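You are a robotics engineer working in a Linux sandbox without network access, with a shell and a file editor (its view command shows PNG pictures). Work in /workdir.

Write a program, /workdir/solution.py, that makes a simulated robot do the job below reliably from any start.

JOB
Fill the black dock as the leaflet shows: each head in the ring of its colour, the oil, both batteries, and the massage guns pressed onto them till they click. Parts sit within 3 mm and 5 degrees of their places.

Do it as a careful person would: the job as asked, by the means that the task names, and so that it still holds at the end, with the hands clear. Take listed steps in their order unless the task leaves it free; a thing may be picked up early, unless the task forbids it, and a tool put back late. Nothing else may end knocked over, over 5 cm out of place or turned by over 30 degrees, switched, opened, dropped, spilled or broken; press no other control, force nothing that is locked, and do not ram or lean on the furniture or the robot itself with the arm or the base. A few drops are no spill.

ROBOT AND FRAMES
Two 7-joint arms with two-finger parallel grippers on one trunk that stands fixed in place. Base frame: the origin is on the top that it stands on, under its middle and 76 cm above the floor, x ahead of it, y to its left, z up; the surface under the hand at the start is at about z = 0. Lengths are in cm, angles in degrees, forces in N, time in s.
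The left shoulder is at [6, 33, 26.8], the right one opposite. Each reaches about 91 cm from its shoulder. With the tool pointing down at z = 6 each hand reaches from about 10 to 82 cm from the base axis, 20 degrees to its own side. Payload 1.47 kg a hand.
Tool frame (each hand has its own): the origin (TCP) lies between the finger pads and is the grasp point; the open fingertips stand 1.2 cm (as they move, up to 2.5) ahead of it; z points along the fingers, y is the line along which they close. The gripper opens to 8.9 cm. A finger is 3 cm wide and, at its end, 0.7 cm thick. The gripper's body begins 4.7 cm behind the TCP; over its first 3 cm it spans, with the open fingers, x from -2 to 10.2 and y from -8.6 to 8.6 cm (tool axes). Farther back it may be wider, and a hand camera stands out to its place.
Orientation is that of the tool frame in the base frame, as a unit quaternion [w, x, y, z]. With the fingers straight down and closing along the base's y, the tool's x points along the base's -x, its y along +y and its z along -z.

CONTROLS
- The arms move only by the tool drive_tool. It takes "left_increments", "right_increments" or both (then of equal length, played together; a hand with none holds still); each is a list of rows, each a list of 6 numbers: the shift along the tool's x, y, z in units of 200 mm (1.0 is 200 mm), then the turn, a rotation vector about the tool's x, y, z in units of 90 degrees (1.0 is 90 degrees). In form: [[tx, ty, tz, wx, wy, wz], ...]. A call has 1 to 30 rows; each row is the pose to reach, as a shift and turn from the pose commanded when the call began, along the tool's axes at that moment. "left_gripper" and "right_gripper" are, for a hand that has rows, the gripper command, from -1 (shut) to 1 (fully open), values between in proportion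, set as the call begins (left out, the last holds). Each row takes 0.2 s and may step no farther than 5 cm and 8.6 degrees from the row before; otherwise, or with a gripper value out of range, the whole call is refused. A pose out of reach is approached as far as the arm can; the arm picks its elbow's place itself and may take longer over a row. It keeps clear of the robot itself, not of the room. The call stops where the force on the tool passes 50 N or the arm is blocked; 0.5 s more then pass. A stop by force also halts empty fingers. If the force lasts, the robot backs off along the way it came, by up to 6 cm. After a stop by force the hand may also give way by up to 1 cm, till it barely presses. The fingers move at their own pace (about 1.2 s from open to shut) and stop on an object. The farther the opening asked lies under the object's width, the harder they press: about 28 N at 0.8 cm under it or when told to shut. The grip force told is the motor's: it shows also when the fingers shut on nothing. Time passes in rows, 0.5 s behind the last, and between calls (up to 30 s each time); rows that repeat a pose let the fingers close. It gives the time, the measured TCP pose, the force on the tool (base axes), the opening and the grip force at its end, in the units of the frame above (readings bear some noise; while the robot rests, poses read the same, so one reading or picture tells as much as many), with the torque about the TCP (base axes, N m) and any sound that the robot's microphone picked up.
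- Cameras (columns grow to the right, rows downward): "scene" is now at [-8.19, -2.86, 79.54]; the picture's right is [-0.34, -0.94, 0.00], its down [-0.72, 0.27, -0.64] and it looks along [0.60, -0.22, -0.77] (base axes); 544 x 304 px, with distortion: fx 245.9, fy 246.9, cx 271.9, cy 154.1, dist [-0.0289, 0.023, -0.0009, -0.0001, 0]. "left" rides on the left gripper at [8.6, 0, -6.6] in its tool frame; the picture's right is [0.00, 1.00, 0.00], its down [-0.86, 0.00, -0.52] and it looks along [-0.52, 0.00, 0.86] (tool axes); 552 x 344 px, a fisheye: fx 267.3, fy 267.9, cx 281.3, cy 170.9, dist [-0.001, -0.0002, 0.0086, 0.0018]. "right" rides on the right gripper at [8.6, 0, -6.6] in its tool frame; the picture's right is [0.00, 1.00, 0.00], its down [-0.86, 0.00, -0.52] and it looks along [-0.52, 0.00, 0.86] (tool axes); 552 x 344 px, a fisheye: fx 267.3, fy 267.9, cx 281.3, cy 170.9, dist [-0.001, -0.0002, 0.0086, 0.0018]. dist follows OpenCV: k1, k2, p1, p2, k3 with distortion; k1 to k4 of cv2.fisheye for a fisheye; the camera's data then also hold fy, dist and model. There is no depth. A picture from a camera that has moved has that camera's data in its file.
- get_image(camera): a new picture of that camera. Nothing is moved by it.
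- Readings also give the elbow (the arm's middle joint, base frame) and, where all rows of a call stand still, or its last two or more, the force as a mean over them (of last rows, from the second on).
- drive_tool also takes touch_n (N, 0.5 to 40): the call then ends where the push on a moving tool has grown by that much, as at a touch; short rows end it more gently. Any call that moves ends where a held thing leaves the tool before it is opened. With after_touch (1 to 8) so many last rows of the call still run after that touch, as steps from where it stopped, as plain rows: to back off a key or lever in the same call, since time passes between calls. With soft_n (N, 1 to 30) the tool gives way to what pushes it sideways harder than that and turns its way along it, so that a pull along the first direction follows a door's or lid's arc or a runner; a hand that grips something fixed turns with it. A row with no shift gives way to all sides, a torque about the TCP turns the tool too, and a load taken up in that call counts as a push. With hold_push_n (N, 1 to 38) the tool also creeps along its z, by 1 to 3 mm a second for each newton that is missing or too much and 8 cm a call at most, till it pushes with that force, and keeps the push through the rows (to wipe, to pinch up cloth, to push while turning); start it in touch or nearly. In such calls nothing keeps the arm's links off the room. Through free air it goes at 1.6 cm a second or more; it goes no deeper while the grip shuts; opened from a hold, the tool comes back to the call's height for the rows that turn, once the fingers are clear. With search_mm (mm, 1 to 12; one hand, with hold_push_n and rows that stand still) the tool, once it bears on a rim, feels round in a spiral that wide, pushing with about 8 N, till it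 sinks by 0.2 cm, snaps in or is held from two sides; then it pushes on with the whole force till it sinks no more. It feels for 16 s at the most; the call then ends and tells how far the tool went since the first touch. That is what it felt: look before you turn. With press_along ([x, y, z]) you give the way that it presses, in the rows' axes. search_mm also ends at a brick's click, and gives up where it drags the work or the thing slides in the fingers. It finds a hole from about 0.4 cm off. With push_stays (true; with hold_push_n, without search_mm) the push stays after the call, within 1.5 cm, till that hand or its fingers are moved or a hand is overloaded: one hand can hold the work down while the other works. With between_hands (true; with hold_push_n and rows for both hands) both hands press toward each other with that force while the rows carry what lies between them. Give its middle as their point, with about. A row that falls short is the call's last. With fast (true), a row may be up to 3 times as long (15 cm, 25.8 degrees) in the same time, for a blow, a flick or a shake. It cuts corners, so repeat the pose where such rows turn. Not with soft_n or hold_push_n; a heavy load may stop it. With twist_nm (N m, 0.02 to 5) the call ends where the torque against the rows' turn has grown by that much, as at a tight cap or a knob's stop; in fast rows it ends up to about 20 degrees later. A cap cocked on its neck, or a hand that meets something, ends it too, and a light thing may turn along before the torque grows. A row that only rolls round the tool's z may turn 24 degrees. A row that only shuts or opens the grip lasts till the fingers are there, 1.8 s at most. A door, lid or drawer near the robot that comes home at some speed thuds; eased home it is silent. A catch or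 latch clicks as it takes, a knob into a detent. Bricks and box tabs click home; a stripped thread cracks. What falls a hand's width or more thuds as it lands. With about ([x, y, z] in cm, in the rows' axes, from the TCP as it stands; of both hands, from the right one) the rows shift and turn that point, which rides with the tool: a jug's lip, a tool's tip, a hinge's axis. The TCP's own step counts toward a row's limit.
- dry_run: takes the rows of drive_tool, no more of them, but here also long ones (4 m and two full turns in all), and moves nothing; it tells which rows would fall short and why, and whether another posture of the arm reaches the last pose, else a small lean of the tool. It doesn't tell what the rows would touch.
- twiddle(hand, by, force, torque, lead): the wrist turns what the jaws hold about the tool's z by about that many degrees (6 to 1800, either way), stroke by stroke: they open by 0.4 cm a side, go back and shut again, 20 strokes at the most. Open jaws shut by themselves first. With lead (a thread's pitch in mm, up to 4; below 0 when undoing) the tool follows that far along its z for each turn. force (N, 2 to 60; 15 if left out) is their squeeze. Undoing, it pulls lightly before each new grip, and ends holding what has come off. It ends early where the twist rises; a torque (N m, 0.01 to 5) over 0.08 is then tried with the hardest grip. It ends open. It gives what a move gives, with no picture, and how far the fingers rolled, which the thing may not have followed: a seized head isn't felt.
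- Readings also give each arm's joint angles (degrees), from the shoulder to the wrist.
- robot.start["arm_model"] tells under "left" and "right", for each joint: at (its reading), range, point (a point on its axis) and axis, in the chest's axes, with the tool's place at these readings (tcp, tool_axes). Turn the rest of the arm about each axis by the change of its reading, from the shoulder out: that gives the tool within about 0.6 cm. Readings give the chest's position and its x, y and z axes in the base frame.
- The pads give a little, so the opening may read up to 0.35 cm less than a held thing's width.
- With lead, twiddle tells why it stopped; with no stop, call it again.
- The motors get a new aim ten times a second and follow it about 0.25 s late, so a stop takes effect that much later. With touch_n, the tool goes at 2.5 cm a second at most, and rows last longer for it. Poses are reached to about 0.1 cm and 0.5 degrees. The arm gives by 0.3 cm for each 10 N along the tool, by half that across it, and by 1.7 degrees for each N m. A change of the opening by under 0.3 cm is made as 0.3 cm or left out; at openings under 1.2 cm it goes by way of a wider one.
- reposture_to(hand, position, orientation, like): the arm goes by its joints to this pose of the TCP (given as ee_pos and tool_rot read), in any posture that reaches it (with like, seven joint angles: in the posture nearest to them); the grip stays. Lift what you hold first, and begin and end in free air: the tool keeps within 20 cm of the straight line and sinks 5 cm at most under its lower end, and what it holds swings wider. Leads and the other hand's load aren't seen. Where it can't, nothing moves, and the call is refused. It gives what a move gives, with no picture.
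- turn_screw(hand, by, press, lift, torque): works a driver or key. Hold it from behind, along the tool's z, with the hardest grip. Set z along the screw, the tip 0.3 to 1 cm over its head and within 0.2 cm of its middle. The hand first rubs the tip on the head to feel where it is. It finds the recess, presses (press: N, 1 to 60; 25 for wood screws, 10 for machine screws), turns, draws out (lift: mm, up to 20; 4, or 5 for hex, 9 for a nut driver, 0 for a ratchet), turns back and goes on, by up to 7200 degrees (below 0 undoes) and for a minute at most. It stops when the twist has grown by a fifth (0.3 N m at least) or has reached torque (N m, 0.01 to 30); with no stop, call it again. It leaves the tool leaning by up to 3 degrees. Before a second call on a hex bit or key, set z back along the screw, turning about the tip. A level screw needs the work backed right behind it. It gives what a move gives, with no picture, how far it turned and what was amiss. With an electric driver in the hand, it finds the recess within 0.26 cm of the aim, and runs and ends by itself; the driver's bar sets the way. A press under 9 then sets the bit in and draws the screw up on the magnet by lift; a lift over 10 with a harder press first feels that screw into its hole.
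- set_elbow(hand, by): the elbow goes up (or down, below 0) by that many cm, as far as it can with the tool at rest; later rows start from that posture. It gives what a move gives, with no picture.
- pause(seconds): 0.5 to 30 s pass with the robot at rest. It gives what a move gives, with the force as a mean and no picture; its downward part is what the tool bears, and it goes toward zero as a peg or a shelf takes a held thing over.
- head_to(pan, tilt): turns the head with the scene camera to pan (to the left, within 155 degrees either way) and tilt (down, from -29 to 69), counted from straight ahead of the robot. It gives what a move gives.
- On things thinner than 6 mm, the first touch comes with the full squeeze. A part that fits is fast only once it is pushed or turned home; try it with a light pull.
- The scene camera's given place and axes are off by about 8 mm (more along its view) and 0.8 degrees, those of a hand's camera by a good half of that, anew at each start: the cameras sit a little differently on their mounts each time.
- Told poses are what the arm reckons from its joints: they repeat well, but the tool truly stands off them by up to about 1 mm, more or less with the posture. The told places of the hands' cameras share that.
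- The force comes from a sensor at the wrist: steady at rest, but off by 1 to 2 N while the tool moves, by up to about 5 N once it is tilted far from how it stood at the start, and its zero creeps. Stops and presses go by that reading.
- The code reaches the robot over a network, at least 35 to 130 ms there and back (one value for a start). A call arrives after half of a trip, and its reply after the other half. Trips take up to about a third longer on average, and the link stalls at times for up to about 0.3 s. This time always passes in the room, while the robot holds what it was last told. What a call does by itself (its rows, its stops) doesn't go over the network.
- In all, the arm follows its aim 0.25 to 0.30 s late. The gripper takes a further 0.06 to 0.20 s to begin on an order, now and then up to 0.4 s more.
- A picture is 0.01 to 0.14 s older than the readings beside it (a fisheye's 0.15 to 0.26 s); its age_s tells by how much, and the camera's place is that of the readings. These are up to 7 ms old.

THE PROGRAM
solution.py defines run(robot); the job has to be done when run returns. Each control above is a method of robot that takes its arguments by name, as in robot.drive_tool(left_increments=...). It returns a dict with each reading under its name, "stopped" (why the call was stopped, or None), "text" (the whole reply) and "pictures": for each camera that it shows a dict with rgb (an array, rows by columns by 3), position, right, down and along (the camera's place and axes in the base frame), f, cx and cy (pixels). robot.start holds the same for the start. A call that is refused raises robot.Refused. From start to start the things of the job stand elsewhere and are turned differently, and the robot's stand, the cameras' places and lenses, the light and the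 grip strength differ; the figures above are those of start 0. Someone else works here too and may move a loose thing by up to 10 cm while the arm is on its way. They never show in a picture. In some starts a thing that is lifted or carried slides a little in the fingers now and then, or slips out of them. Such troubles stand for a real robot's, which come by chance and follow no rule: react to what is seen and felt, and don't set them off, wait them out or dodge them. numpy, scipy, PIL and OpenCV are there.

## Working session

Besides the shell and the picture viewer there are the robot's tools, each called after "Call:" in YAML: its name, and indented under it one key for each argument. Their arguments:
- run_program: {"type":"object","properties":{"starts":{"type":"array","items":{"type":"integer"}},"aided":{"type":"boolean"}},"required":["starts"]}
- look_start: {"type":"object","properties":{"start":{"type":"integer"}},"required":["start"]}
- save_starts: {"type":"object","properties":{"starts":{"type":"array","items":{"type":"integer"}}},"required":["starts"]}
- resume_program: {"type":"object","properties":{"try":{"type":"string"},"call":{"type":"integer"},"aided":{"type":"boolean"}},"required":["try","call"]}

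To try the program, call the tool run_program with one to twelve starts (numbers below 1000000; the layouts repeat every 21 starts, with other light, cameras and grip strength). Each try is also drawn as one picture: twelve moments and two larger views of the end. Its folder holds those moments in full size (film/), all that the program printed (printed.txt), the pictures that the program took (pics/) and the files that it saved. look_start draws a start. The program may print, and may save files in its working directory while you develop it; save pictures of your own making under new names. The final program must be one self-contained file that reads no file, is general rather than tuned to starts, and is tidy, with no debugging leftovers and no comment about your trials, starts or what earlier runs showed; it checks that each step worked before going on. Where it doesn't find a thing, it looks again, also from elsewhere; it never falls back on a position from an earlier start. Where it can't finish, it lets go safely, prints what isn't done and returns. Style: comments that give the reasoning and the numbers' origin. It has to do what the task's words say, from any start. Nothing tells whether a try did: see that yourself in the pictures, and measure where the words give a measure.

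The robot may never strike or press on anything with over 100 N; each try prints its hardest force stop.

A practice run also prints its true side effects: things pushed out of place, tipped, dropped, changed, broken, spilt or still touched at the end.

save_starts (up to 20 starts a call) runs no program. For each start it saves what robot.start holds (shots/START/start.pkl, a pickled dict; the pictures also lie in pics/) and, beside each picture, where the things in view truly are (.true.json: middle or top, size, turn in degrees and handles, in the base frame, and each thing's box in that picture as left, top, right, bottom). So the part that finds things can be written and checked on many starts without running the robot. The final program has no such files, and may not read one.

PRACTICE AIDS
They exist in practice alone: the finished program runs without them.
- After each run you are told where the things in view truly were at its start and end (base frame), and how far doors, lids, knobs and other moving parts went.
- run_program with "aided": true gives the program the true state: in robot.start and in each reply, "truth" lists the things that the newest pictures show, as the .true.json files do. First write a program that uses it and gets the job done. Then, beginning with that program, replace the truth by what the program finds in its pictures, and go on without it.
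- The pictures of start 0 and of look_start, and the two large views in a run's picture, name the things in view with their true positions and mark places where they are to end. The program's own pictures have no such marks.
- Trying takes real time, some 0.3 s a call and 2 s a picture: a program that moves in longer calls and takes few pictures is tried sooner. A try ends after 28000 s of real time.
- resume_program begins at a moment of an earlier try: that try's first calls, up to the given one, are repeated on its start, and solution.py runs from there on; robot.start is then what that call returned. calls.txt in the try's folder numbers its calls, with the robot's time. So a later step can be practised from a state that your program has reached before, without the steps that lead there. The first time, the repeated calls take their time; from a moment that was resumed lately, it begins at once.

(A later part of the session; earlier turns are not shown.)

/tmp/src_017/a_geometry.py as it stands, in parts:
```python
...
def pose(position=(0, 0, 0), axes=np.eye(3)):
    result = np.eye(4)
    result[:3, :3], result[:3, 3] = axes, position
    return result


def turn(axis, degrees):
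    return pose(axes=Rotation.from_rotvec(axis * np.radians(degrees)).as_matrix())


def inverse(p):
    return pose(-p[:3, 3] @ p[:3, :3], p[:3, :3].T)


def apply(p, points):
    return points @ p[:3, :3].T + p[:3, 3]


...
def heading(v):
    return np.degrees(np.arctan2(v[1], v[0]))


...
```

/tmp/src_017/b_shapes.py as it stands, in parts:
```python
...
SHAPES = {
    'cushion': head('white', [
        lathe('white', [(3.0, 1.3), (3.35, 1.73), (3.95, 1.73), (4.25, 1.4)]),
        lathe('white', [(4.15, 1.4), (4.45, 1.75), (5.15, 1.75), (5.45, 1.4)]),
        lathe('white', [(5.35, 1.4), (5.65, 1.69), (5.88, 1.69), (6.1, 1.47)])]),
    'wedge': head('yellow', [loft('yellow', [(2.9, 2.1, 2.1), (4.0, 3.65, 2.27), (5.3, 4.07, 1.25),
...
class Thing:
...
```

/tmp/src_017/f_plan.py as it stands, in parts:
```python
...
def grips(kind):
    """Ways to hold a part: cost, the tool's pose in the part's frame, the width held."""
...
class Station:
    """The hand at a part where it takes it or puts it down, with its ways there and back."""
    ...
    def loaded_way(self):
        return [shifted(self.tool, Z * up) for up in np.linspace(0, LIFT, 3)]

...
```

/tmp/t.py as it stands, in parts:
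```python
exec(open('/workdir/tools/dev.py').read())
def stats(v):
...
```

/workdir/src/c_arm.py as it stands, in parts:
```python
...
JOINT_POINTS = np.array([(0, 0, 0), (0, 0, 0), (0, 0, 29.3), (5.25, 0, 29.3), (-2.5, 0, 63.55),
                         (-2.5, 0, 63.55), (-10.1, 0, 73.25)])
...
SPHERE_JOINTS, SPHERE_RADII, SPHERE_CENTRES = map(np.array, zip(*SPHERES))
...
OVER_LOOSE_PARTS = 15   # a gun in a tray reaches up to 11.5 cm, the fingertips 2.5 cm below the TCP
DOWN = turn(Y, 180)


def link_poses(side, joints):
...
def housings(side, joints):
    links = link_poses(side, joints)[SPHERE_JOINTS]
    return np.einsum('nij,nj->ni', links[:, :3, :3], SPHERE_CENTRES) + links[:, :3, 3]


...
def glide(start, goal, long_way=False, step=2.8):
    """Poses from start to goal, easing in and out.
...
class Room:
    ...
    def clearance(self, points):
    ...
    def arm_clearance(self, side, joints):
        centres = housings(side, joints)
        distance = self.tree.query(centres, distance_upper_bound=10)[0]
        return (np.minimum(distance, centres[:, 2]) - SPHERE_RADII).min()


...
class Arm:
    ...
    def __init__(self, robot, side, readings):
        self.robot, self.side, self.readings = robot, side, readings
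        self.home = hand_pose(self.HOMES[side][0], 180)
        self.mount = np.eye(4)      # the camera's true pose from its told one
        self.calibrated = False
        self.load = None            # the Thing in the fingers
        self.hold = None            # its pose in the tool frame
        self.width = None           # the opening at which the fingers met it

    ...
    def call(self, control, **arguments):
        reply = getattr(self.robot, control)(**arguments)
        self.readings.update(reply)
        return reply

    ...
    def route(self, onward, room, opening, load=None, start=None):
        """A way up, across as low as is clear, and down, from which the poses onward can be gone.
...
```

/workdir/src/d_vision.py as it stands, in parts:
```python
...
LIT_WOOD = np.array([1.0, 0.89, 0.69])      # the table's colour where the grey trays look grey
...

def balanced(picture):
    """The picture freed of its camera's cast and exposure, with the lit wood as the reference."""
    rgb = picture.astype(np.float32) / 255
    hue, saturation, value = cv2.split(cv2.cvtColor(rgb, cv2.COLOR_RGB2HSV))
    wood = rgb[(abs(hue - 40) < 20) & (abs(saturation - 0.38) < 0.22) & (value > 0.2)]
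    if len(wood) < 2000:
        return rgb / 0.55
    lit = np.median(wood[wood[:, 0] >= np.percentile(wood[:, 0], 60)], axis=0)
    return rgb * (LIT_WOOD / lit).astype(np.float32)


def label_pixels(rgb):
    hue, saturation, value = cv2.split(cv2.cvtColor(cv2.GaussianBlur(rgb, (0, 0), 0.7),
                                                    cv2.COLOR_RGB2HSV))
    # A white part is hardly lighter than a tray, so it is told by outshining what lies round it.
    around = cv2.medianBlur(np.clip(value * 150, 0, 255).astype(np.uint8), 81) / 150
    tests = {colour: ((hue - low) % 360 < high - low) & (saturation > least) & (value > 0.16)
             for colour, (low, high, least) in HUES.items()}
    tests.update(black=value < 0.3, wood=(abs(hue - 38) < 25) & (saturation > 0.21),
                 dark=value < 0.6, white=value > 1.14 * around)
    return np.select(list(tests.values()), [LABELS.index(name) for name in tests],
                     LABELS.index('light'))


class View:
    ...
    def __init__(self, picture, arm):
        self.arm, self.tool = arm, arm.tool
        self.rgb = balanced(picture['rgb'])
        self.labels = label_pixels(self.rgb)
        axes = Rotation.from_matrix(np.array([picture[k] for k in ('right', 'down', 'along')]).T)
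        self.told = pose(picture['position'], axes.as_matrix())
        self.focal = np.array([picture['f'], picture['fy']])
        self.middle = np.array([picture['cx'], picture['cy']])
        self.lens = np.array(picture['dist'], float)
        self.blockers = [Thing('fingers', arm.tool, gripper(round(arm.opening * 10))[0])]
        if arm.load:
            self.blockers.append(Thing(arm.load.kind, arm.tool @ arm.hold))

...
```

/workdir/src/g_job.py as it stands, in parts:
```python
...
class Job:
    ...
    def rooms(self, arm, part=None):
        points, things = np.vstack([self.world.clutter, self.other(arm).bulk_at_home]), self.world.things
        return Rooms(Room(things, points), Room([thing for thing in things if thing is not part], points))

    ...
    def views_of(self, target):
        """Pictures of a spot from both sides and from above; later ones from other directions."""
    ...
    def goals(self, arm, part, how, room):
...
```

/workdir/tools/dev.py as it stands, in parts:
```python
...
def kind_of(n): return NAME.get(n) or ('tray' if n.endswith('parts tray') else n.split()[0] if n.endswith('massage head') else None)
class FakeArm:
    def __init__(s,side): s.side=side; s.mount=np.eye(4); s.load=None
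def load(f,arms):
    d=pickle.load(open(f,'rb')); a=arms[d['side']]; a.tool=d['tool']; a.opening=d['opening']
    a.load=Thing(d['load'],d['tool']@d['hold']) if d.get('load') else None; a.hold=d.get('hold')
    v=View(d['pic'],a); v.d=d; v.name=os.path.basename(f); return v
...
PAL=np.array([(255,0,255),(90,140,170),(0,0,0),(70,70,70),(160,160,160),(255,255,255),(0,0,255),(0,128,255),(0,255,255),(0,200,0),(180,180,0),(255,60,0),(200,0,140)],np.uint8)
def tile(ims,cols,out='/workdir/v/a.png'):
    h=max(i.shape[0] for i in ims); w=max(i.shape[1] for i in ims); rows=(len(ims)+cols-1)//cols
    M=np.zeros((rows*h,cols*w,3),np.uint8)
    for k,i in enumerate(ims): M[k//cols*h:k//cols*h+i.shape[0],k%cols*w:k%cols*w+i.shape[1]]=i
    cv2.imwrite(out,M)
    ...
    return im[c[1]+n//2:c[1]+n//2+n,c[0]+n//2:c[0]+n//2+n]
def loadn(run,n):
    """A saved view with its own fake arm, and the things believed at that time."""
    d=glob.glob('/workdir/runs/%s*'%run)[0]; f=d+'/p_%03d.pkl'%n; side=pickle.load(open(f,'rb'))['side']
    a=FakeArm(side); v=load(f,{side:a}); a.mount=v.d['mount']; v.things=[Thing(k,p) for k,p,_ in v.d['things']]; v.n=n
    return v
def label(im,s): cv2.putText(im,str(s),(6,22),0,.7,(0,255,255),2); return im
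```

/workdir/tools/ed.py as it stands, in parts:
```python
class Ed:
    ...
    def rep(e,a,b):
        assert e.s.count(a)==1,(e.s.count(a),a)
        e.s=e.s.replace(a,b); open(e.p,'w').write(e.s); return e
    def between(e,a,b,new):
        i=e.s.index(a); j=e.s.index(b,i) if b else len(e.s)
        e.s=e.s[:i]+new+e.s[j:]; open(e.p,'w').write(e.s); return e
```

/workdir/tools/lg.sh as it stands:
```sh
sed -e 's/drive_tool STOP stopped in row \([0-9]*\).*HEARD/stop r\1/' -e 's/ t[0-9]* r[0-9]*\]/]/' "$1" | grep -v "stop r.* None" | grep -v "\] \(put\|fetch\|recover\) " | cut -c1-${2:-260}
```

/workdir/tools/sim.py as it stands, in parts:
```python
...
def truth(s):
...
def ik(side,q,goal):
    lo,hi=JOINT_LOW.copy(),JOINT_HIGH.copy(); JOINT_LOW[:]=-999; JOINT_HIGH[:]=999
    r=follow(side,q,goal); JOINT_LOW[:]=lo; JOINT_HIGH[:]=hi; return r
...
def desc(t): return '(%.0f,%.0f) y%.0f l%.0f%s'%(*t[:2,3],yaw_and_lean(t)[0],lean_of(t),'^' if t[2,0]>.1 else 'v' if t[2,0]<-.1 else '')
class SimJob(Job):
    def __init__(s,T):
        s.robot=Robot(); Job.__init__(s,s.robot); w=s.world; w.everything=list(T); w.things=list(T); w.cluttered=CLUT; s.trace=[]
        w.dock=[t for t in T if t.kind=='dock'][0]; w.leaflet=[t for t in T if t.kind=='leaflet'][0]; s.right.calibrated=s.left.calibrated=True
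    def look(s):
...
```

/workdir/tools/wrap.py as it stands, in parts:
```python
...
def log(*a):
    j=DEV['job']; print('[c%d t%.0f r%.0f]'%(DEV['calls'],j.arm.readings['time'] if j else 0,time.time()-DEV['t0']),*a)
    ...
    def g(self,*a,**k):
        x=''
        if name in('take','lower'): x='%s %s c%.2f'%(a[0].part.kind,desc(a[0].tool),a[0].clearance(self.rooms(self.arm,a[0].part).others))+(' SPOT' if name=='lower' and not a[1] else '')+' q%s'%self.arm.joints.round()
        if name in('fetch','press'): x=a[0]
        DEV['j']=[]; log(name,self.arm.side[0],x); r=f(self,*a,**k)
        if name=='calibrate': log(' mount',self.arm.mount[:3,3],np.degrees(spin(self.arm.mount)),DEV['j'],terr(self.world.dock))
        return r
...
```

```bash
cd /workdir; export OMP_NUM_THREADS=1; ls shots | wc -l; ls shots | sort -n | tr '\n' ' '; cat > /tmp/e.py <<'EOF'
exec(open('/workdir/tools/ed.py').read())
e=Ed('d_vision.py')
e.between('def balanced(picture):','def label_pixels','''def balanced(picture, tally):
    """The picture freed of its camera's cast and exposure, with the lit wood as the reference.

    A cast can make grey look like wood. But most pixels are of one of these two tints, and no
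    cast changes the step between them. tally counts the tints in all of a camera's pictures.
    """
    rgb = picture.astype(np.float32) / 255
    sample = cv2.resize(rgb, None, fx=0.25, fy=0.25, interpolation=cv2.INTER_AREA).reshape(-1, 3)
    sample = sample[sample.min(1) > 0.3 * np.median(sample)]
    tints = np.log(sample[:, :1] / sample[:, 1:])
    tally += np.histogram2d(*tints.T, bins=[TINTS, TINTS])[0]
    counts = cv2.GaussianBlur(tally, (0, 0), 1)
    step = np.round(-np.log(LIT_WOOD[1:]) / (TINTS[1] - TINTS[0])).astype(int)
    pairs = counts * np.roll(counts, step, (0, 1))
    wood_tint = TINTS[list(np.unravel_index(pairs.argmax(), pairs.shape))]
    wood = sample[np.linalg.norm(tints - wood_tint, axis=1) < 0.15]
    if len(wood) < 150:
        return rgb * (LIT_WOOD * np.exp([0, *wood_tint]) / np.percentile(sample, 80)).astype(np.float32)
    lit = np.median(wood[wood[:, 0] >= np.percentile(wood[:, 0], 60)], axis=0)
    return rgb * (LIT_WOOD / lit).astype(np.float32)


''')
e.rep("balanced(picture['rgb'])","balanced(picture['rgb'], arm.tints)")
Ed('c_arm.py').rep('''        self.calibrated = False
''','''        self.calibrated = False
        self.tints = np.zeros((len(TINTS) - 1,) * 2)    # how often the camera has seen each
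''').rep('''DOWN = turn(Y, 180)
''','''DOWN = turn(Y, 180)
TINTS = np.arange(-0.8, 1.2, 0.02)      # steps for the logarithms of red over green and over blue
''')
s=open('/workdir/tools/dev.py').read()
s=s.replace("s.load=None\n","s.load=None; s.tints=np.zeros((len(TINTS)-1,)*2)\n",1)
s=s.replace("a=FakeArm(side); v=load","a=FakeArm(side); a.tints=TALLY.setdefault((run,side),a.tints); v=load").replace("def loadn","TALLY={}\ndef loadn")
open('/workdir/tools/dev.py','w').write(s)
EOF
python /tmp/e.py
cat > /tmp/t2.py <<'EOF'
exec(open('/workdir/tools/dev.py').read())
ims=[];rows=[]
for s in sorted(map(int,os.listdir('shots'))):
    D=pickle.load(open(f'shots/{s}/start.pkl','rb'))
    for c in('right','left'):
        raw=D['pictures'][c]['rgb']; b=balanced(raw,np.zeros((len(TINTS)-1,)*2)); g=np.median((b/np.maximum(raw/255,1e-3))[raw.min(2)>30],0)
        rows.append((np.log(g[2]/g[0]),np.log(g[1]/g[0]),s,c,raw,b))
rows.sort(key=lambda r:r[0])
print(np.round([r[0] for r in rows],2)); print(np.round(sorted(r[1] for r in rows),2))
for r in rows[:4]+rows[-4:]:
    ims+= [label(cv2.resize(r[4][:,:,::-1],None,fx=.6,fy=.6),'%d %s %.2f'%(r[2],r[3],r[0])),cv2.resize(PAL[label_pixels(r[5])],None,fx=.6,fy=.6,interpolation=0)]
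tile(ims,4)
EOF
python /tmp/t2.py; python /tmp/t.py 017_start3 017_start6  016_start9 015_start8
```

```text
21
0 1 2 3 4 5 6 7 8 9 10 11 12 13 14 15 16 17 18 19 20 [-0.13 -0.08 -0.07 -0.07 -0.05 -0.04 -0.02 -0.02 -0.02 -0.02 -0.01 -0.01 -0.01 -0.01 -0.    0.    0.01  0.01  0.01  0.02  0.02  0.03  0.03  0.04  0.04  0.05  0.05  0.06  0.07  0.08  0.08  0.08  0.09
  0.09  0.09  0.1   0.11  0.11  0.11  0.12  0.16  0.29]
[-0.06 -0.04 -0.03 -0.03 -0.03 -0.02 -0.01 -0.01 -0.01 -0.01 -0.   -0.    0.    0.    0.    0.    0.01  0.01  0.01  0.01  0.01  0.02  0.02  0.02  0.02  0.02  0.02  0.03  0.03  0.04  0.04  0.05  0.05
  0.05  0.06  0.06  0.06  0.06  0.06  0.07  0.08  0.14]
017_start3 wood R0.53-0.67 rb0.57..0.69 rg0.21..0.27 | tray R0.55-0.69 rb0.20..0.31 rg0.11..0.15 | used R0.54-0.67 rb0.58..0.68 rg0.24..0.27
017_start6 wood R0.42-0.55 rb0.30..0.39 rg0.07..0.10 | tray R0.44-0.57 rb-0.02..0.01 rg-0.04..-0.03 | used R0.46-0.55 rb0.34..0.38 rg0.08..0.10
016_start9 wood R0.38-0.51 rb0.33..0.41 rg0.11..0.15 | tray R0.40-0.58 rb-0.07..0.02 rg-0.03..0.00 | used R0.41-0.49 rb0.33..0.39 rg0.12..0.15
015_start8 wood R0.32-0.40 rb0.32..0.44 rg0.08..0.16 | tray R0.28-0.43 rb-0.01..0.07 rg-0.01..0.05 | used R0.33-0.40 rb0.38..0.42 rg0.13..0.15
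```

View /workdir/v/a.png

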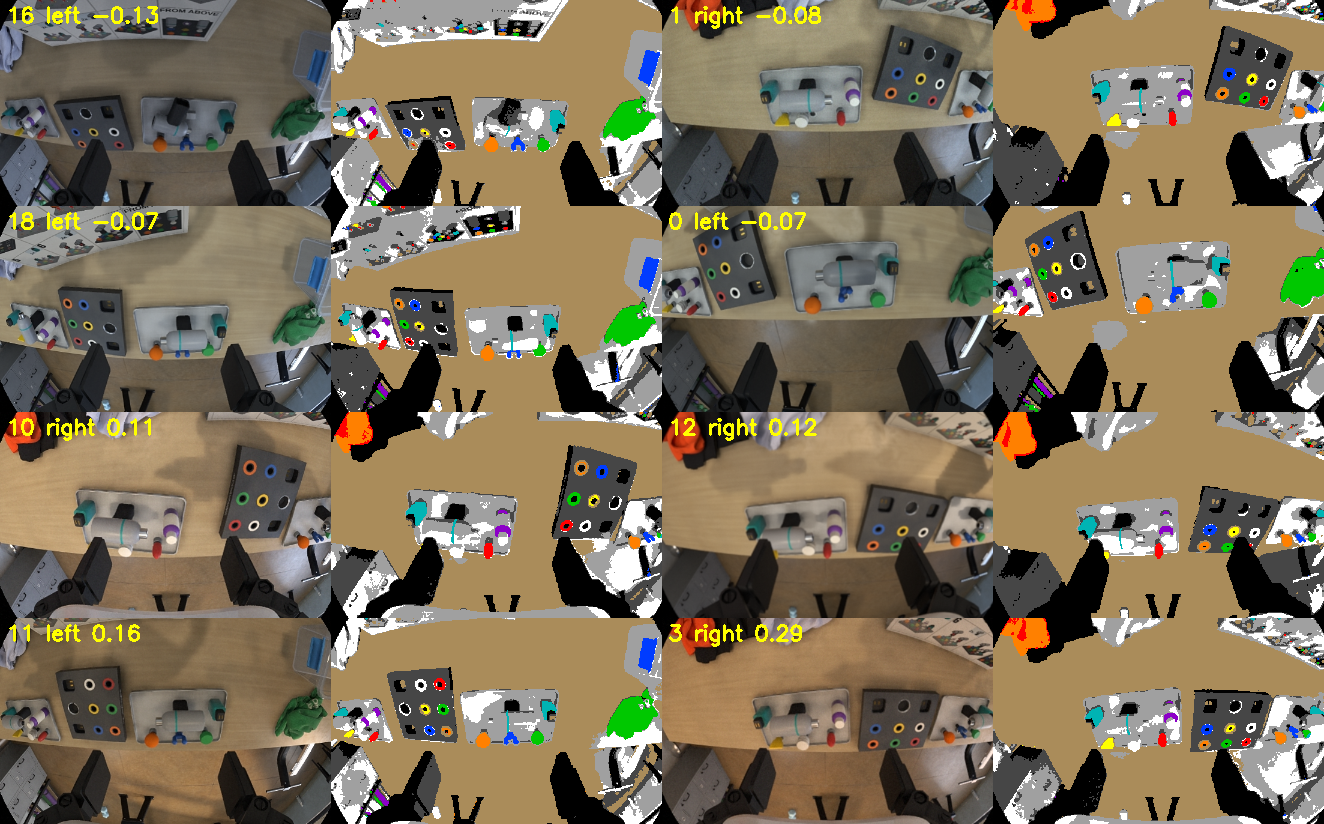

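```bash
cd /workdir; export OMP_NUM_THREADS=1; cat >> tools/sim.py <<'EOF'
def from_saved(run,n):
    D=pickle.load(open(glob.glob('/workdir/runs/%s*'%run)[0]+'/p_%03d.pkl'%n,'rb')); T=[Thing(k,p) for k,p,_ in D['things']]
    j=SimJob(T); j.world.dock.riders=[t for t,(k,p,r) in zip(T,D['things']) if r]; j.world.cluttered=D['cluttered']
    s=D['side']; j.robot.q[s],j.robot.t[s],j.robot.w[s]=D['joints'],D['tool'],D['opening']; j.arm=getattr(j,s); j.arm.call('pause')
    if D['load']: j.arm.load,j.arm.hold,j.arm.width=Thing(D['load'],D['tool']@D['hold']),D['hold'],D['opening']
    return j
EOF
cat > /tmp/t.py <<'EOF'
__name__='x'
exec(open('/workdir/tools/sim.py').read())
j=from_saved('017_start6',46); a=j.arm; part=a.load; room=j.rooms(a)
print('leaflet',j.world.leaflet.centre,heading(j.world.leaflet.pose[:3,0]), 'true', [ (t.centre,heading(t.pose[:3,0])) for t in truth(6) if t.kind=='leaflet'])
c=j.world.cluttered; print(c[(c[:,0]>30)&(abs(c[:,1]+28)<14)][:,:2].tolist())
g=j.goals(a,part,'dock',room)
for lean in (0,15,-15,30,-30):
  for _,grip,w in [x for x in grips('battery') if x[0]==0 and abs(np.degrees(np.arcsin(x[1][2,0]))-lean)<1 and x[1][2,2]<0]:
    st=Station(part,g.poses[0],inverse(grip),w,False); on=st.loaded_way[::-1]+st.empty_way
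    q=ik('right',a.joints,glide(a.tool,on[0])+on)
    print(desc(st.tool),'c%.1f'%st.clearance(room.others),'route',bool(a.route(on,room.others,w,st.load)),q and (q[-1].round(),round(min(room.others.arm_clearance('right',x) for x in q),1)))
EOF
python /tmp/t.py;  sh tools/lg.sh runs/017_start13/log.txt 170 | grep -v "check\|hold\|feel\|elbow\|press F" | awk '/take . battery/{f++} f>=1' | head -30
```

```text
leaflet [ 28.19 -12.43  13.25] 84.89260010004485 true [(array([ 28.19, -12.15,  13.3 ]), np.float64(85.0))]
[]
(50,-28) y89 l0 c0.9 route True (array([ 22.,   2., -16., 131.,   1.,  47.,  97.]), np.float64(18.3))
(50,-28) y-91 l0 c0.9 route True (array([  8.,   2.,  -1., 131.,   0.,  47., -83.]), np.float64(18.3))
(50,-28) y179 l0 c0.0 route True (array([ 15.,   2.,  -9., 131.,   0.,  47.,   7.]), np.float64(18.4))
(50,-28) y-1 l0 c0.0 route False (array([   1.,    2.,    5.,  131.,   -0.,   47., -173.]), np.float64(18.4))
(50,-28) y89 l15^ c0.9 route True (array([ 32.,   6., -17., 127., -16.,  53., 116.]), np.float64(17.7))
(50,-28) y-91 l15^ c0.9 route True (array([  -1.,    3.,   -1.,  131.,   20.,   48., -106.]), np.float64(17.7))
(50,-28) y179 l15^ c0.0 route True (array([ 18.,  -9., -11., 149.,  -9.,  25.,  15.]), np.float64(17.8))
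(50,-28) y-1 l15^ c0.0 route False (array([  -4.,   17.,   10.,  110.,   -1.,   68., -172.]), np.float64(17.8))
(50,-28) y89 l15v c0.8 route True (array([ 13.,   3., -15., 131.,  21.,  48.,  74.]), np.float64(17.7))
(50,-28) y-91 l15v c0.8 route True (array([ 16.,   6.,  -1., 127., -18.,  53., -62.]), np.float64(17.7))
(50,-28) y179 l15v c0.0 route True (array([ 12.,  17.,  -8., 110.,   4.,  68.,   4.]), np.float64(17.8))
(50,-28) y-1 l15v c0.0 route False (array([   8.,   -9.,   -1.,  149.,   -5.,   25., -168.]), np.float64(17.8))
(50,-27) y89 l30^ c0.0 route True (array([ 41.,  14., -18., 120., -26.,  62., 129.]), np.float64(5.2))
(50,-29) y-91 l30^ c0.6 route True (array([ -10.,    8.,   -1.,  128.,   36.,   56., -125.]), np.float64(16.0))
(50,-28) y179 l30^ c0.6 route False (array([ 31., -13., -33., 159., -66.,   6.,  61.]), np.float64(16.0))
(51,-28) y-1 l30^ c0.6 route False (array([  -6.,   35.,   14.,   87.,   -4.,   90., -171.]), np.float64(16.0))
(50,-29) y89 l30v c0.6 route True (array([  3.,   8., -15., 128.,  38.,  57.,  54.]), np.float64(16.0))
(50,-27) y-91 l30v c0.0 route True (array([ 24.,  14.,  -1., 120., -30.,  64., -48.]), np.float64(5.2))
(51,-28) y179 l30v c0.0 route True (array([10., 34., -7., 87.,  6., 90.,  2.]), np.float64(16.0))
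(50,-28) y-1 l30v c0.6 route False (array([  19.,  -13.,  -21.,  160.,  -60.,    4., -123.]), np.float64(16.0))
[c182] take r battery [ 53.1 -67.3   6. ] y93 l0 c1.92 q[  6.   2.   4. 128.  -0.  50.  -2.]
[c195] lower r battery [ 50.9 -18.1   7.5] y-94 l1 c0.94 q[ 10.   9.   9. 126.  -0.  45. -68.]
[c201] take r battery [54.2 13.8  6. ] y-95 l0 c2.58 q[  9.   6.   9. 124.   0.  49. -69.]
[c213] lower r battery [ 50.  -33.    6.4] y-93 l0 c0.94 q[ -0.   5.   1. 133.  -1.  42. -86.]
[c219] take r gun [51.  -0.9  4.8] y-24 l47 c0.20 q[ -1.   2.   1. 132.   0.  47. -87.]
[c235] lower r gun [ 43.2 -46.8   4. ] y-150 l45 c0.34 SPOT q[ 14.  29. -23. 112. -16.  79. -31.]
[c241] take r gun [ 41.9 -47.6   9.7] y120 l0 c3.00 q[ 14.  34. -20. 100. -14.  85. -31.]
Looking again: stopped in row 18 (right hand): the held thing left the tool; the commanded pose is now the measured one
[c256] survey r 
[c266]  search [59, 60, 61] [ 50. -33.   3.] not: oil 0.00 battery 0.16 hunches []
      found gun 0.86 [ 50.46 -33.03  11.98] yaw 87 tilt 0 err[-0.04  0.07 -0.02] y0 t0/0 RIDER
[c279]  search [62, 63, 64] [ 60 -50   3] not: oil 0.19 battery 0.23 hunches []
[c288]  search [65, 66, 67] [60  4  3] not: oil 0.86 battery 0.27 hunches []
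[c299]  search [68, 69, 70] [ 58 -23   3] not: battery 0.12 hunches []
      found oil 0.87 [ 50.53 -25.48   5.69] yaw -4 tilt 0 err[ 0.03  0.02 -0.11] y-0 t0/0 RIDER
[c310]  search [71, 72, 73] [ 58 -76   3] not: battery 0.00 hunches []
[c310] go_home r 
[c313] calibrate l 
[c322]  mount [ 0.4  -0.24 -0.3 ] [-0.12  0.54 -0.4 ] ['0.14', '0.41', '0.85', '0.80'] err[0.06 0.02 0.02] y0 t0/0
[c332]  search [76, 77, 78] [58 30  3] not: battery 0.00 hunches []
[c332] go_home l 
[c344]  search [79, 80, 81] [ 40 -48   3] not: battery 0.25 hunches []
[c355]  search [82, 83, 84] [40 16  3] not: battery 0.19 hunches []
[c367]  search [85, 86, 87] [ 42 -16   3] not: battery 0.16 hunches []
[c379]  search [88, 89, 90] [ 36 -76   3] not: battery 0.00 hunches []
[c379] survey r 
[c388]  search [91, 92, 93] [ 50. -33.   3.] not: battery 0.20 hunches []
[c400]  search [94, 95, 96] [ 60 -50   3] not: battery 0.39 hunches []
[c410]  search [97, 98, 99] [60  4  3] not: battery 0.15 hunches []
[c420]  search [100, 101, 102] [ 58 -23   3] not: battery 0.17 hunches []
```

```bash
cd /workdir; sh tools/lg.sh runs/017_start13/log.txt 420 | awk '/take . gun/{f++} f>=1' | head -36 | cut -c1-420
```

```text
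[c219] take r gun [51.  -0.9  4.8] y-24 l47 c0.20 q[ -1.   2.   1. 132.   0.  47. -87.]
[c222]  check [52] gun 0.89/1 d0.17 a1.8 err[ 0.06 -0.05 -0.  ] y-15 t92/92 | tray 0.85/1 d0.40 a0.5  | battery 0.86/1 d0.13 a0.8 
[c224]  feel left -0.02 F [-0.4  0.   1.1] off [-0.08  0.08  0.09]
[c228]  hold 53 gun ['0.72', '0.72', '0.20', '0.12', '0.65'] d [-0. -0. -0.] rot [-0.  0. -0.] w4.00 err[-0.02 -0.    0.14] y-12 t93/92
[c232]  hold 54 gun ['0.90', '0.10', '0.15', '0.96', '0.18'] d [ 0. -0. -0.] rot [-0. -0. -0.] w4.00 err[-0.03  0.04 -0.03] y1 t0/0
[c232]  check [54] dock 0.66/1 d0.17 a0.0 err[0.02 0.21 0.02] y1 t0/0 | cushion 0.80/1 d0.19 a0.1  | wedge 0.88/1 d0.21 a2.6  | fork 0.73/1 d0.21 a1.1  | bullet 0.96/1 d0.21 a0.1  | battery 0.83/1 d0.17 a0.5 err[ 0.07  0.17 -0.08] y0 t0/0
[c235]  hold 55 gun ['0.78', '0.12', '0.90', '0.37', '0.14'] d [-0. -0.  0.] rot [ 0. -0.  0.] w4.00 err[ 0.08  0.04 -0.07] y1 t0/0
[c235]  check [55] 
[c235] lower r gun [ 43.2 -46.8   4. ] y-150 l45 c0.34 SPOT q[ 14.  29. -23. 112. -16.  79. -31.]
[c237]  feel left 0.27 F [-0.2 -0.6 -2.6] off [ 0.04 -0.02  0.28]
[c241]  check [56] gun 0.72/1 d0.17 a0.0  | gun 0.92/1 d0.14 a0.1 err[ 0.14  0.14 -0.05] y1 t0/0
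[c241] take r gun [ 41.9 -47.6   9.7] y120 l0 c3.00 q[ 14.  34. -20. 100. -14.  85. -31.]
[c245]  check [57] battery 0.80/1 d0.10 a0.6  | gun 0.85/1 d0.17 a0.5 err[ 0.01  0.04 -0.05] y1 t0/0
[c247]  feel left 0.03 F [-0.1 -0.2  1.1] off [-0.12  0.06  0.03]
[c251]  hold 58 gun ['0.85', '0.85', '0.81', '0.85', '0.79'] d [ 0.   -0.04  0.05] rot [ 0. -0. -0.] w4.96 err[ 0.04  0.11 -0.06] y-1 t0/1
[c252]    elbow [  9.  -9. -31. 142.  -7.  47.  44.] [  9.  -9. -31. 142.  -7.  47.  44.]
Looking again: stopped in row 18 (right hand): the held thing left the tool; the commanded pose is now the measured one
[c256] survey r 
[c263]    elbow [ 26. -23. -26. 148. -19.  30.  14.] [ 26. -23. -26. 148. -19.  30.  14.]
[c266]  check [59, 60, 61] dock 0.71/3 d0.13 a0.1 err[0.04 0.08 0.02] y0 t0/0 | cushion 0.75/3 d0.22 a0.0 err[ 0.03  0.1  -0.09] y-0 t0/0 | wedge 0.54/3 d0.14 a0.7 err[-0.06  0.14  0.1 ] y-0 t0/0 | fork 0.72/3 d0.11 a0.6 err[0.11 0.05 0.  ] y-0 t0/0 | flat 0.84/3 d0.08 a0.3 err[ 0.05  0.1  -0.02] y0 t0/0 | ball 0.92/3 d0.17 a0.1 err[ 0.1   0.13 -0.05] y0 t0/0 | LOST oil 0.31/3 d0.14 a0.1 err[-0.01  0.07 -0.1 ] y-0 t0
[c266]  search [59, 60, 61] [ 50. -33.   3.] not: oil 0.00 battery 0.16 hunches []
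      found gun 0.86 [ 50.46 -33.03  11.98] yaw 87 tilt 0 err[-0.04  0.07 -0.02] y0 t0/0 RIDER
[c267]    elbow [ 46.  -3. -42. 123.   2.  58. -76.] [ 46.  -3. -42. 123.   2.  58. -76.]
[c272]    elbow [ 28.  36. -64.  92.  30.  71.  57.] [ 13.  26. -41.  93.  14.  66.  67.]
[c276]    elbow [ 14.   3. -32. 125.   3.  29.  -2.] [ 14.   3. -32. 125.   3.  29.  -2.]
[c279]  check [62, 63, 64] gun 0.80/3 d0.07 a0.1 err[ 0.07 -0.12 -0.05] y0 t0/0 | tray 0.85/3 d0.56 a0.6 err[-0.01 -0.11 -0.05] y0 t0/0 | fork 0.86/2 d0.04 a0.6 err[ 0.04 -0.02  0.03] y-0 t0/0 | ball 0.99/3 d0.08 a0.1 err[ 0.04  0.07 -0.05] y0 t0/0
[c279]  search [62, 63, 64] [ 60 -50   3] not: oil 0.19 battery 0.23 hunches []
[c288]  check [65, 66, 67] tray 0.90/3 d0.15 a0.6 err[-0.06 -0.09 -0.05] y0 t0/0
[c288]  search [65, 66, 67] [60  4  3] not: oil 0.86 battery 0.27 hunches []
[c293]    elbow [ 34.  31. -35.  79.   9.  82.  67.] [ 25.  28. -21.  79.   2.  81.  71.]
[c299]  check [68, 69, 70] dock 0.72/3 d0.07 a0.0 err[0.07 0.03 0.02] y0 t0/0 | cushion 0.87/3 d0.15 a0.2 err[ 0.12  0.06 -0.14] y-0 t0/0 | wedge 0.88/3 d0.15 a0.8 err[ 0.03  0.03 -0.1 ] y-0 t0/0 | fork 0.90/3 d0.12 a0.1 err[ 0.13 -0.02 -0.04] y0 t0/0 | bullet 0.95/3 d0.07 a0.1 err[0.05 0.03 0.  ] y-0 t0/0 | flat 0.80/3 d0.14 a0.2 err[ 0.13  0.05 -0.11] y-0 t0/0 | ball 0.99/3 d0.13 a0.2 err[ 0.15  0.07 -0.07] y-0 t0/
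[c299]  search [68, 69, 70] [ 58 -23   3] not: battery 0.12 hunches []
      found oil 0.87 [ 50.53 -25.48   5.69] yaw -4 tilt 0 err[ 0.03  0.02 -0.11] y-0 t0/0 RIDER
[c304]    elbow [-24.  46. -41.  60.  35.  74.  22.] [-38.  41. -14.  61.  14.  70.  31.]
[c310]  check [71, 72, 73] 
[c310]  search [71, 72, 73] [ 58 -76   3] not: battery 0.00 hunches []
```

```bash
cd /workdir; export OMP_NUM_THREADS=1; cat > tools/slides.py <<'EOF'
exec(open('/workdir/tools/dev.py').read())
for d in sorted(glob.glob('/workdir/runs/%s*'%sys.argv[1])):
    prev=None; out=[]
    for f in sorted(glob.glob(d+'/p_*.pkl'))[:150]:
        D=pickle.load(open(f,'rb'))
        if not D.get('load') or not D['truth']: prev=None; continue
        c=apply(D['tool']@D['hold'],SHAPES[D['load']].centre)
        tr=[u for u in D['truth'] if kind_of(u['name'])==D['load']]
        if not tr: continue
        u=min(tr,key=lambda u:np.linalg.norm(np.array(u['centre'])-c))
        p=apply(inverse(D['tool']),np.array(u['centre']))
        ref=prev if prev is not None else apply(D['hold'],SHAPES[D['load']].centre)
        if np.linalg.norm(p-ref)>.28: out.append('%s %s %s %s'%(f[-7:-4],D['load'],'lift' if prev is None else 'carry',(D['tool'][:3,:3]@(p-ref)).round(1)))
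        prev=p
    print(d[13:],*out,sep=' | ')
EOF
python tools/slides.py 017; grep -h "left the tool" runs/01[67]*/log.txt | grep STOP | cut -c1-220; sed -n 250,256p runs/017_start13/calls.txt | cut -c1-200; cat runs/017_start3/log.txt | grep -B3 "STOP.*blocked" | cut -c1-250
```

```text
/017_start13 | 045 battery lift [-0.   0.1 -1.1]
/017_start14
/017_start16
/017_start2 | 047 battery carry [-0.   0.  -0.6]
/017_start3
/017_start6
[c517 t1087 r1111]    drive_tool STOP stopped in row 1 (right hand): the held thing left the tool; the commanded pose is now the measured one HEARD None F [ 0.  -0.9 -0.4] w 0.0 [37.49 21.88  7.81]
[c540 t1147 r1165]    drive_tool STOP stopped in row 17 (right hand): the held thing left the tool; the commanded pose is now the measured one HEARD None F [ 0.3 -0.9  0.1] w 0.0 [33.9  21.49  7.86]
[c225 t509 r507]    drive_tool STOP stopped in row 8 (right hand): the held thing left the tool; the commanded pose is now the measured one HEARD None F [-0.7 -0.1  2.3] w 0.0 [ 57.6  -56.69  13.95]
[c253 t600 r674]    drive_tool STOP stopped in row 18 (right hand): the held thing left the tool; the commanded pose is now the measured one HEARD None F [-0.1 -0.1  1. ] w 3.8 [ 49.98 -32.81  20.08]
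250 594.9 s pause
251 595.0 s get_image
252 596.4 s set_elbow
253 600.4 s drive_tool
254 602.6 s pause
255 604.0 s drive_tool
256 606.3 s drive_tool
[c2016 t4740 r4410]  check [566, 567, 568] tray 0.77/3 d0.06 a0.1 err[-0.2   0.02 -0.05] y0 t0/0
[c2016 t4740 r4413]  search [566, 567, 568] [ 60 -50   3] not: cushion 0.42 hunches [[34.0, -44.0, 1.0]]
[c2020 t4754 r4426]  hold 569 battery ['0.70', '0.70', '0.65', '0.70', '0.70'] d [-0.   -0.07 -0.02] rot [0. 0. 0.] w3.40 err[-0.03  0.01  0.05] y0 t13/12
[c2021 t4758 r4430]    drive_tool STOP stopped in row 18 (right hand): the arm was blocked (upper arm on something outside); the commanded pose is now the measured one HEARD None F [ 1.1  0.8 -3.8] w 3.4 [ 34.24 -44.8   27.76]
--
[c2443 t5818 r5697]  check [690, 691, 692] battery 0.51/3 d0.09 a0.4 err[ 0.07 -0.08 -0.1 ] y-0 t0/0
[c2443 t5818 r5699]  search [690, 691, 692] [ 42 -16   3] not: oil 0.00 gun 0.00 hunches []
[c2444 t5821 r5701]    elbow [ 79. -15. -38. 115.  -5.  75. -62.] [ 79. -15. -38. 115.  -5.  75. -62.]
[c2445 t5826 r5707]    drive_tool STOP stopped in row 19 (right hand): the arm was blocked (upper arm on something outside); the commanded pose is now the measured one HEARD None F [ 1.2  0.6 -5.4] w 4.96 [ 32.47 -32.75  31.41]
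--
[c3174 t7667 r7752]  check [889, 890, 891] battery 0.57/3 d0.10 a0.3 err[-0.   -0.01 -0.09] y0 t0/0
[c3174 t7667 r7756]  search [889, 890, 891] [ 40 -48   3] not: oil 0.55 cushion 0.44 hunches [[46.0, -24.0, 5.0], [23.0, -61.0, 3.0]]
[c3175 t7672 r7758]    elbow [ 13. -35. -26. 148. -16.  55. -61.] [  4. -33. -18. 148.  -9.  54. -66.]
[c3180 t7688 r7769]    drive_tool STOP stopped in row 21 (right hand): the arm was blocked (forearm on something outside); the commanded pose is now the measured one HEARD None F [ 1.   0.7 -1.5] w 8.87 [ 23.02 -60.25  23.81]
```

```bash
cd /workdir; export OMP_NUM_THREADS=1; grep -A3 "STOP.*blocked" runs/017_start3/log.txt | cut -c1-150; cat > /tmp/t.py <<'EOF'
__name__='x'
exec(open('/workdir/tools/sim.py').read())
for n,tcp in ((569,(34.24,-44.8,27.76)),(692,(32.47,-32.75,31.41)),(892,(23,-60,23.8))):
  for m in (n,n+1):
    D=pickle.load(open('runs/017_start3/p_%03d.pkl'%m,'rb')); q=D['joints']; L=link_poses('right',q)
    print(m,D['calls'],desc(D['tool']),D['tool'][2,3].round(),q.round(),'elbow',apply(L[3],JOINT_POINTS[3]).round(),'wrist',apply(L[5],JOINT_POINTS[5]).round(),[ (apply(p,SHAPES[k].centre).round(),round(heading(p[:3,0]))) for k,p,_ in D['things'] if k=='leaflet'])
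EOF
python /tmp/t.py; ls runs/017_start3/film | head -20
```

```text
[c2021 t4758 r4430]    drive_tool STOP stopped in row 18 (right hand): the arm was blocked (upper arm on something outside); the commanded pose is now
Looking again: stopped in row 18 (right hand): the arm was blocked (upper arm on something outside); the commanded pose is now the measured one
[c2021 t4758 r4430] recover r 
[c2022 t4760 r4431] survey r 
--
[c2445 t5826 r5707]    drive_tool STOP stopped in row 19 (right hand): the arm was blocked (upper arm on something outside); the commanded pose is now
Looking again: stopped in row 19 (right hand): the arm was blocked (upper arm on something outside); the commanded pose is now the measured one
[c2445 t5826 r5707] recover r 
[c2446 t5828 r5709] survey r 
--
[c3180 t7688 r7769]    drive_tool STOP stopped in row 21 (right hand): the arm was blocked (forearm on something outside); the commanded pose is now t
Looking again: stopped in row 21 (right hand): the arm was blocked (forearm on something outside); the commanded pose is now the measured one
[c3180 t7688 r7769] recover r 
[c3182 t7691 r7771] survey r 
569 2020 (36,-51) y82 l11 27.0 [-10. -19. -14. 128. -12.  78.  79.] elbow [  1. -33.  56.] wrist [ 33. -47.  52.] []
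570 2025 (68,-21) y155 l11 27.0 [16. 24. -8. 82.  8. 65. 30.] elbow [ 22. -29.  51.] wrist [ 57. -24.  50.] []
692 2443 (39,-6) y-75 l4 31.0 [ 79. -15. -38. 115.  -5.  75. -62.] elbow [  8. -37.  56.] wrist [ 34. -13.  56.] []
693 2449 (54,-31) y115 l10 32.0 [ 29.   6. -24.  95.  -5.  86.  71.] elbow [ 14. -31.  55.] wrist [ 49. -28.  57.] []
892 3179 (21,-67) y44 l10 23.0 [-48. -13. -12. 129. -11.  72.  80.] elbow [  4. -32.  56.] wrist [ 21. -62.  49.] []
893 3185 (51,-28) y115 l10^ 23.0 [-16.   3.  27. 112. -10.  73.  80.] elbow [ 13. -32.  56.] wrist [ 46. -26.  49.] []
00_0s.png
01_136s.png
02_391s.png
03_758s.png
04_1295s.png
05_1992s.png
06_3041s.png
07_3946s.png
08_4853s.png
09_5672s.png
10_6979s.png
11_8477s.png
```

Call:
look_start:
  start: 3

```text
time: 0.0
left_ee_pos: [46.32, 0.06, 32.09]
left_tool_rot: [0.001, -0.002, 1.0, -0.001]
left_wrist_force: [0.0, 0.0, 0.0]
left_wrist_torque: [0.0, 0.0, 0.0]
left_width: 8.87
left_finger_force: 0.0
left_joint angles: [24.8, 8.4, 15.9, 91.9, -2.4, 79.9, -138.9]
left_elbow: [13.8, 27.8, 55.02]
right_ee_pos: [47.1, -43.08, 32.47]
right_tool_rot: [-0.001, 0.0, 1.0, 0.0]
right_wrist_force: [0.0, 0.0, 0.0]
right_wrist_torque: [0.0, 0.0, 0.0]
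right_width: 8.87
right_finger_force: 0.0
right_joint angles: [-63.6, -15.6, 43.5, 112.4, 10.9, 79.3, 156.8]
right_elbow: [7.4, -27.6, 56.01]
chest position: [0.0, 0.0, 26.78]
chest axes: [[1.0, 0.0, 0.0], [0.0, 1.0, 0.0], [0.0, 0.0, 1.0]]
head pan, tilt: [-11.0, 47.8]
pictures: runs/018_start3/pics/000_scene.png, runs/018_start3/pics/000_right.png, runs/018_start3/pics/000_left.png
```

View /workdir/runs/017_start3/film/08_4853s.png

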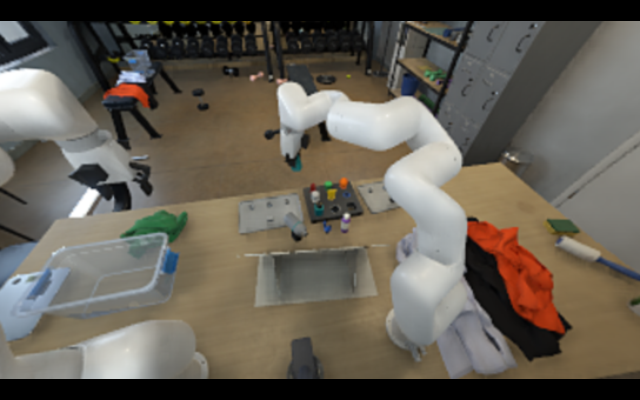

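```bash
cd /workdir; grep -h "leaflet" runs/017_start3/log.txt | head -5 | cut -c1-200; grep -h "found leaflet" runs/017*/log.txt; sed -n 2019,2023p runs/017_start3/calls.txt | cut -c1-300
```

```text
[c17 t33 r30]  search [4] [ 32 -12   5] not: leaflet 0.00 hunches []
[c20 t38 r34]  search [5] [ 34 -25   5] not: leaflet 0.41 hunches [[37.0, 15.0, 13.0]]
[c23 t43 r38]  search [6] [36  0  5] not: leaflet 0.32 hunches [[37.0, 15.0, 13.0]]
      found leaflet 0.89 [ 27.48 -16.28  13.25] yaw 83 tilt 0 err[ 2.28  0.02 -0.05] y0 t0/0 
      found leaflet 0.84 [24.76 -8.89 13.25] yaw 96 tilt 0 err[ 1.76 -0.39 -0.05] y-0 t0/0 
      found leaflet 0.91 [28.36 -7.51 13.25] yaw 89 tilt 0 err[ 2.26 -0.21 -0.05] y1 t0/0 
      found leaflet 0.93 [ 27.12 -14.36  13.25] yaw 87 tilt 0 err[ 1.92  0.14 -0.05] y-1 t0/0 
      found leaflet 0.89 [ 28.19 -12.43  13.25] yaw 85 tilt 0 err[ 1.69 -0.43 -0.05] y-0 t0/0 
2019 4753.9 s pause
2020 4754.0 s get_image
2021 4758.4 s drive_tool
2022 4760.4 s pause
2023 4765.1 s drive_tool
```

```bash
cd /workdir; export OMP_NUM_THREADS=1; cat > /tmp/t.py <<'EOF'
__name__='x'
exec(open('/workdir/tools/sim.py').read().replace("w.leaflet=[t for t in T if t.kind=='leaflet'][0]","w.leaflet=None"))
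for n,spot,row in ((569,(34,-44,3),18),(692,(36,-76,3),19),(692,(42,-16,3),19),(892,(23,-61,3),21)):
    j=from_saved('017_start3',n); j.views=[0]*n; a=j.arm; print(n)
    def go(path,opening=None):
        Q=ik('right',a.joints,path)
        for r in sorted({min(row-1,len(path)-1),len(path)-1}):
            H=housings('right',Q[r]); L=link_poses('right',Q[r]); print('   ',r,desc(path[r]),path[r][2,3].round(),Q[r].round(),'elbow',apply(L[3],JOINT_POINTS[3]).round(),'minx',(H[:,0]-SPHERE_RADII).min().round(),'maxz',(H[:,2]+SPHERE_RADII).max().round(),'y',(H[:,1]).min().round(),(H[:,1]).max().round())
        Arm.go(a,path)
    a.go=go; j.views_of(np.array(spot,float))
EOF
python /tmp/t.py
```

```text
569
    3 (37,-52) y81 l10 27.0 [-10. -18. -14. 127. -12.  78.  79.] elbow [  2. -34.  56.] minx -7.0 maxz 64.0 y -51.0 -25.0
    17 (34,-44) y145 l18^ 28.0 [  2. -53. -16. 153. -22.  63.  33.] elbow [-14. -35.  48.] minx -20.0 maxz 58.0 y -47.0 -25.0
    23 (34,-43) y159 l24^ 28.0 [  5. -61. -16. 158. -26.  61.  24.] elbow [-17. -36.  45.] minx -22.0 maxz 56.0 y -47.0 -25.0
    17 (34,-36) y-121 l11 28.0 [ 34. -58. -28. 149. -27.  76. -38.] elbow [-11. -48.  46.] minx -16.0 maxz 57.0 y -56.0 -26.0
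    21 (34,-36) y-119 l10 27.0 [ 35. -58. -30. 150. -28.  74. -40.] elbow [-11. -48.  46.] minx -16.0 maxz 57.0 y -57.0 -26.0
692
    18 (31,-36) y-147 l18^ 31.0 [ 36. -69. -21. 150. -33.  84.  -7.] elbow [-13. -50.  42.] minx -19.0 maxz 59.0 y -58.0 -27.0
    43 (21,-77) y117 l46^ 29.0 [  7. -88. -67. 137. -64.  58.  28.] elbow [-22. -41.  30.] minx -27.0 maxz 50.0 y -72.0 -25.0
    11 (37,-75) y126 l24^ 33.0 [ 37. -41. -68. 114. -54.  67.  37.] elbow [ -5. -48.  50.] minx -13.0 maxz 60.0 y -69.0 -27.0
    12 (42,-65) y171 l28^ 31.0 [ 40. -43. -59. 126. -63.  68.  11.] elbow [ -5. -48.  50.] minx -11.0 maxz 59.0 y -60.0 -27.0
692
    18 (47,-15) y-171 l5 31.0 [ 65.  -4. -38. 106.  -5.  82.  19.] elbow [ 10. -33.  56.] minx -5.0 maxz 66.0 y -42.0 -13.0
    34 (51,-21) y128 l10 31.0 [ 60.   5. -43.  98.  -5.  85.  70.] elbow [ 12. -29.  56.] minx -4.0 maxz 65.0 y -39.0 -17.0
    18 (43,-15) y-164 l20^ 33.0 [ 68. -36. -32. 132. -29.  62.  33.] elbow [  4. -47.  53.] minx -7.0 maxz 63.0 y -54.0 -17.0
    23 (41,-15) y-154 l24^ 33.0 [ 69. -40. -30. 137. -33.  60.  27.] elbow [  3. -48.  52.] minx -7.0 maxz 62.0 y -55.0 -17.0
    18 (35,-8) y-73 l11 33.0 [ 68. -31. -22. 129. -12.  69. -57.] elbow [  4. -44.  54.] minx -7.0 maxz 64.0 y -50.0 -11.0
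    21 (35,-8) y-72 l10 31.0 [ 68. -31. -23. 132. -12.  67. -57.] elbow [  4. -44.  54.] minx -7.0 maxz 64.0 y -50.0 -11.0
892
    7 (17,-62) y39 l10 23.0 [-53. -43. -13. 154. -14.  59.  84.] elbow [ -5. -21.  52.] minx -18.0 maxz 59.0 y -59.0 -20.0
    20 (21,-61) y120 l24^ 24.0 [-33. -58. -27. 162. -29.  51.  21.] elbow [-14. -23.  46.] minx -26.0 maxz 54.0 y -55.0 -21.0
    21 (22,-61) y121 l24^ 24.0 [-33. -58. -27. 162. -30.  51.  21.] elbow [-14. -23.  46.] minx -26.0 maxz 54.0 y -55.0 -21.0
    20 (29,-62) y-162 l10 24.0 [-23. -16. -30. 128.   0.  72. -70.] elbow [  2. -34.  56.] minx -11.0 maxz 63.0 y -66.0 -24.0
    23 (29,-62) y-161 l10 23.0 [-23. -15. -30. 129.   0.  71. -71.] elbow [  2. -34.  56.] minx -11.0 maxz 62.0 y -67.0 -25.0
```

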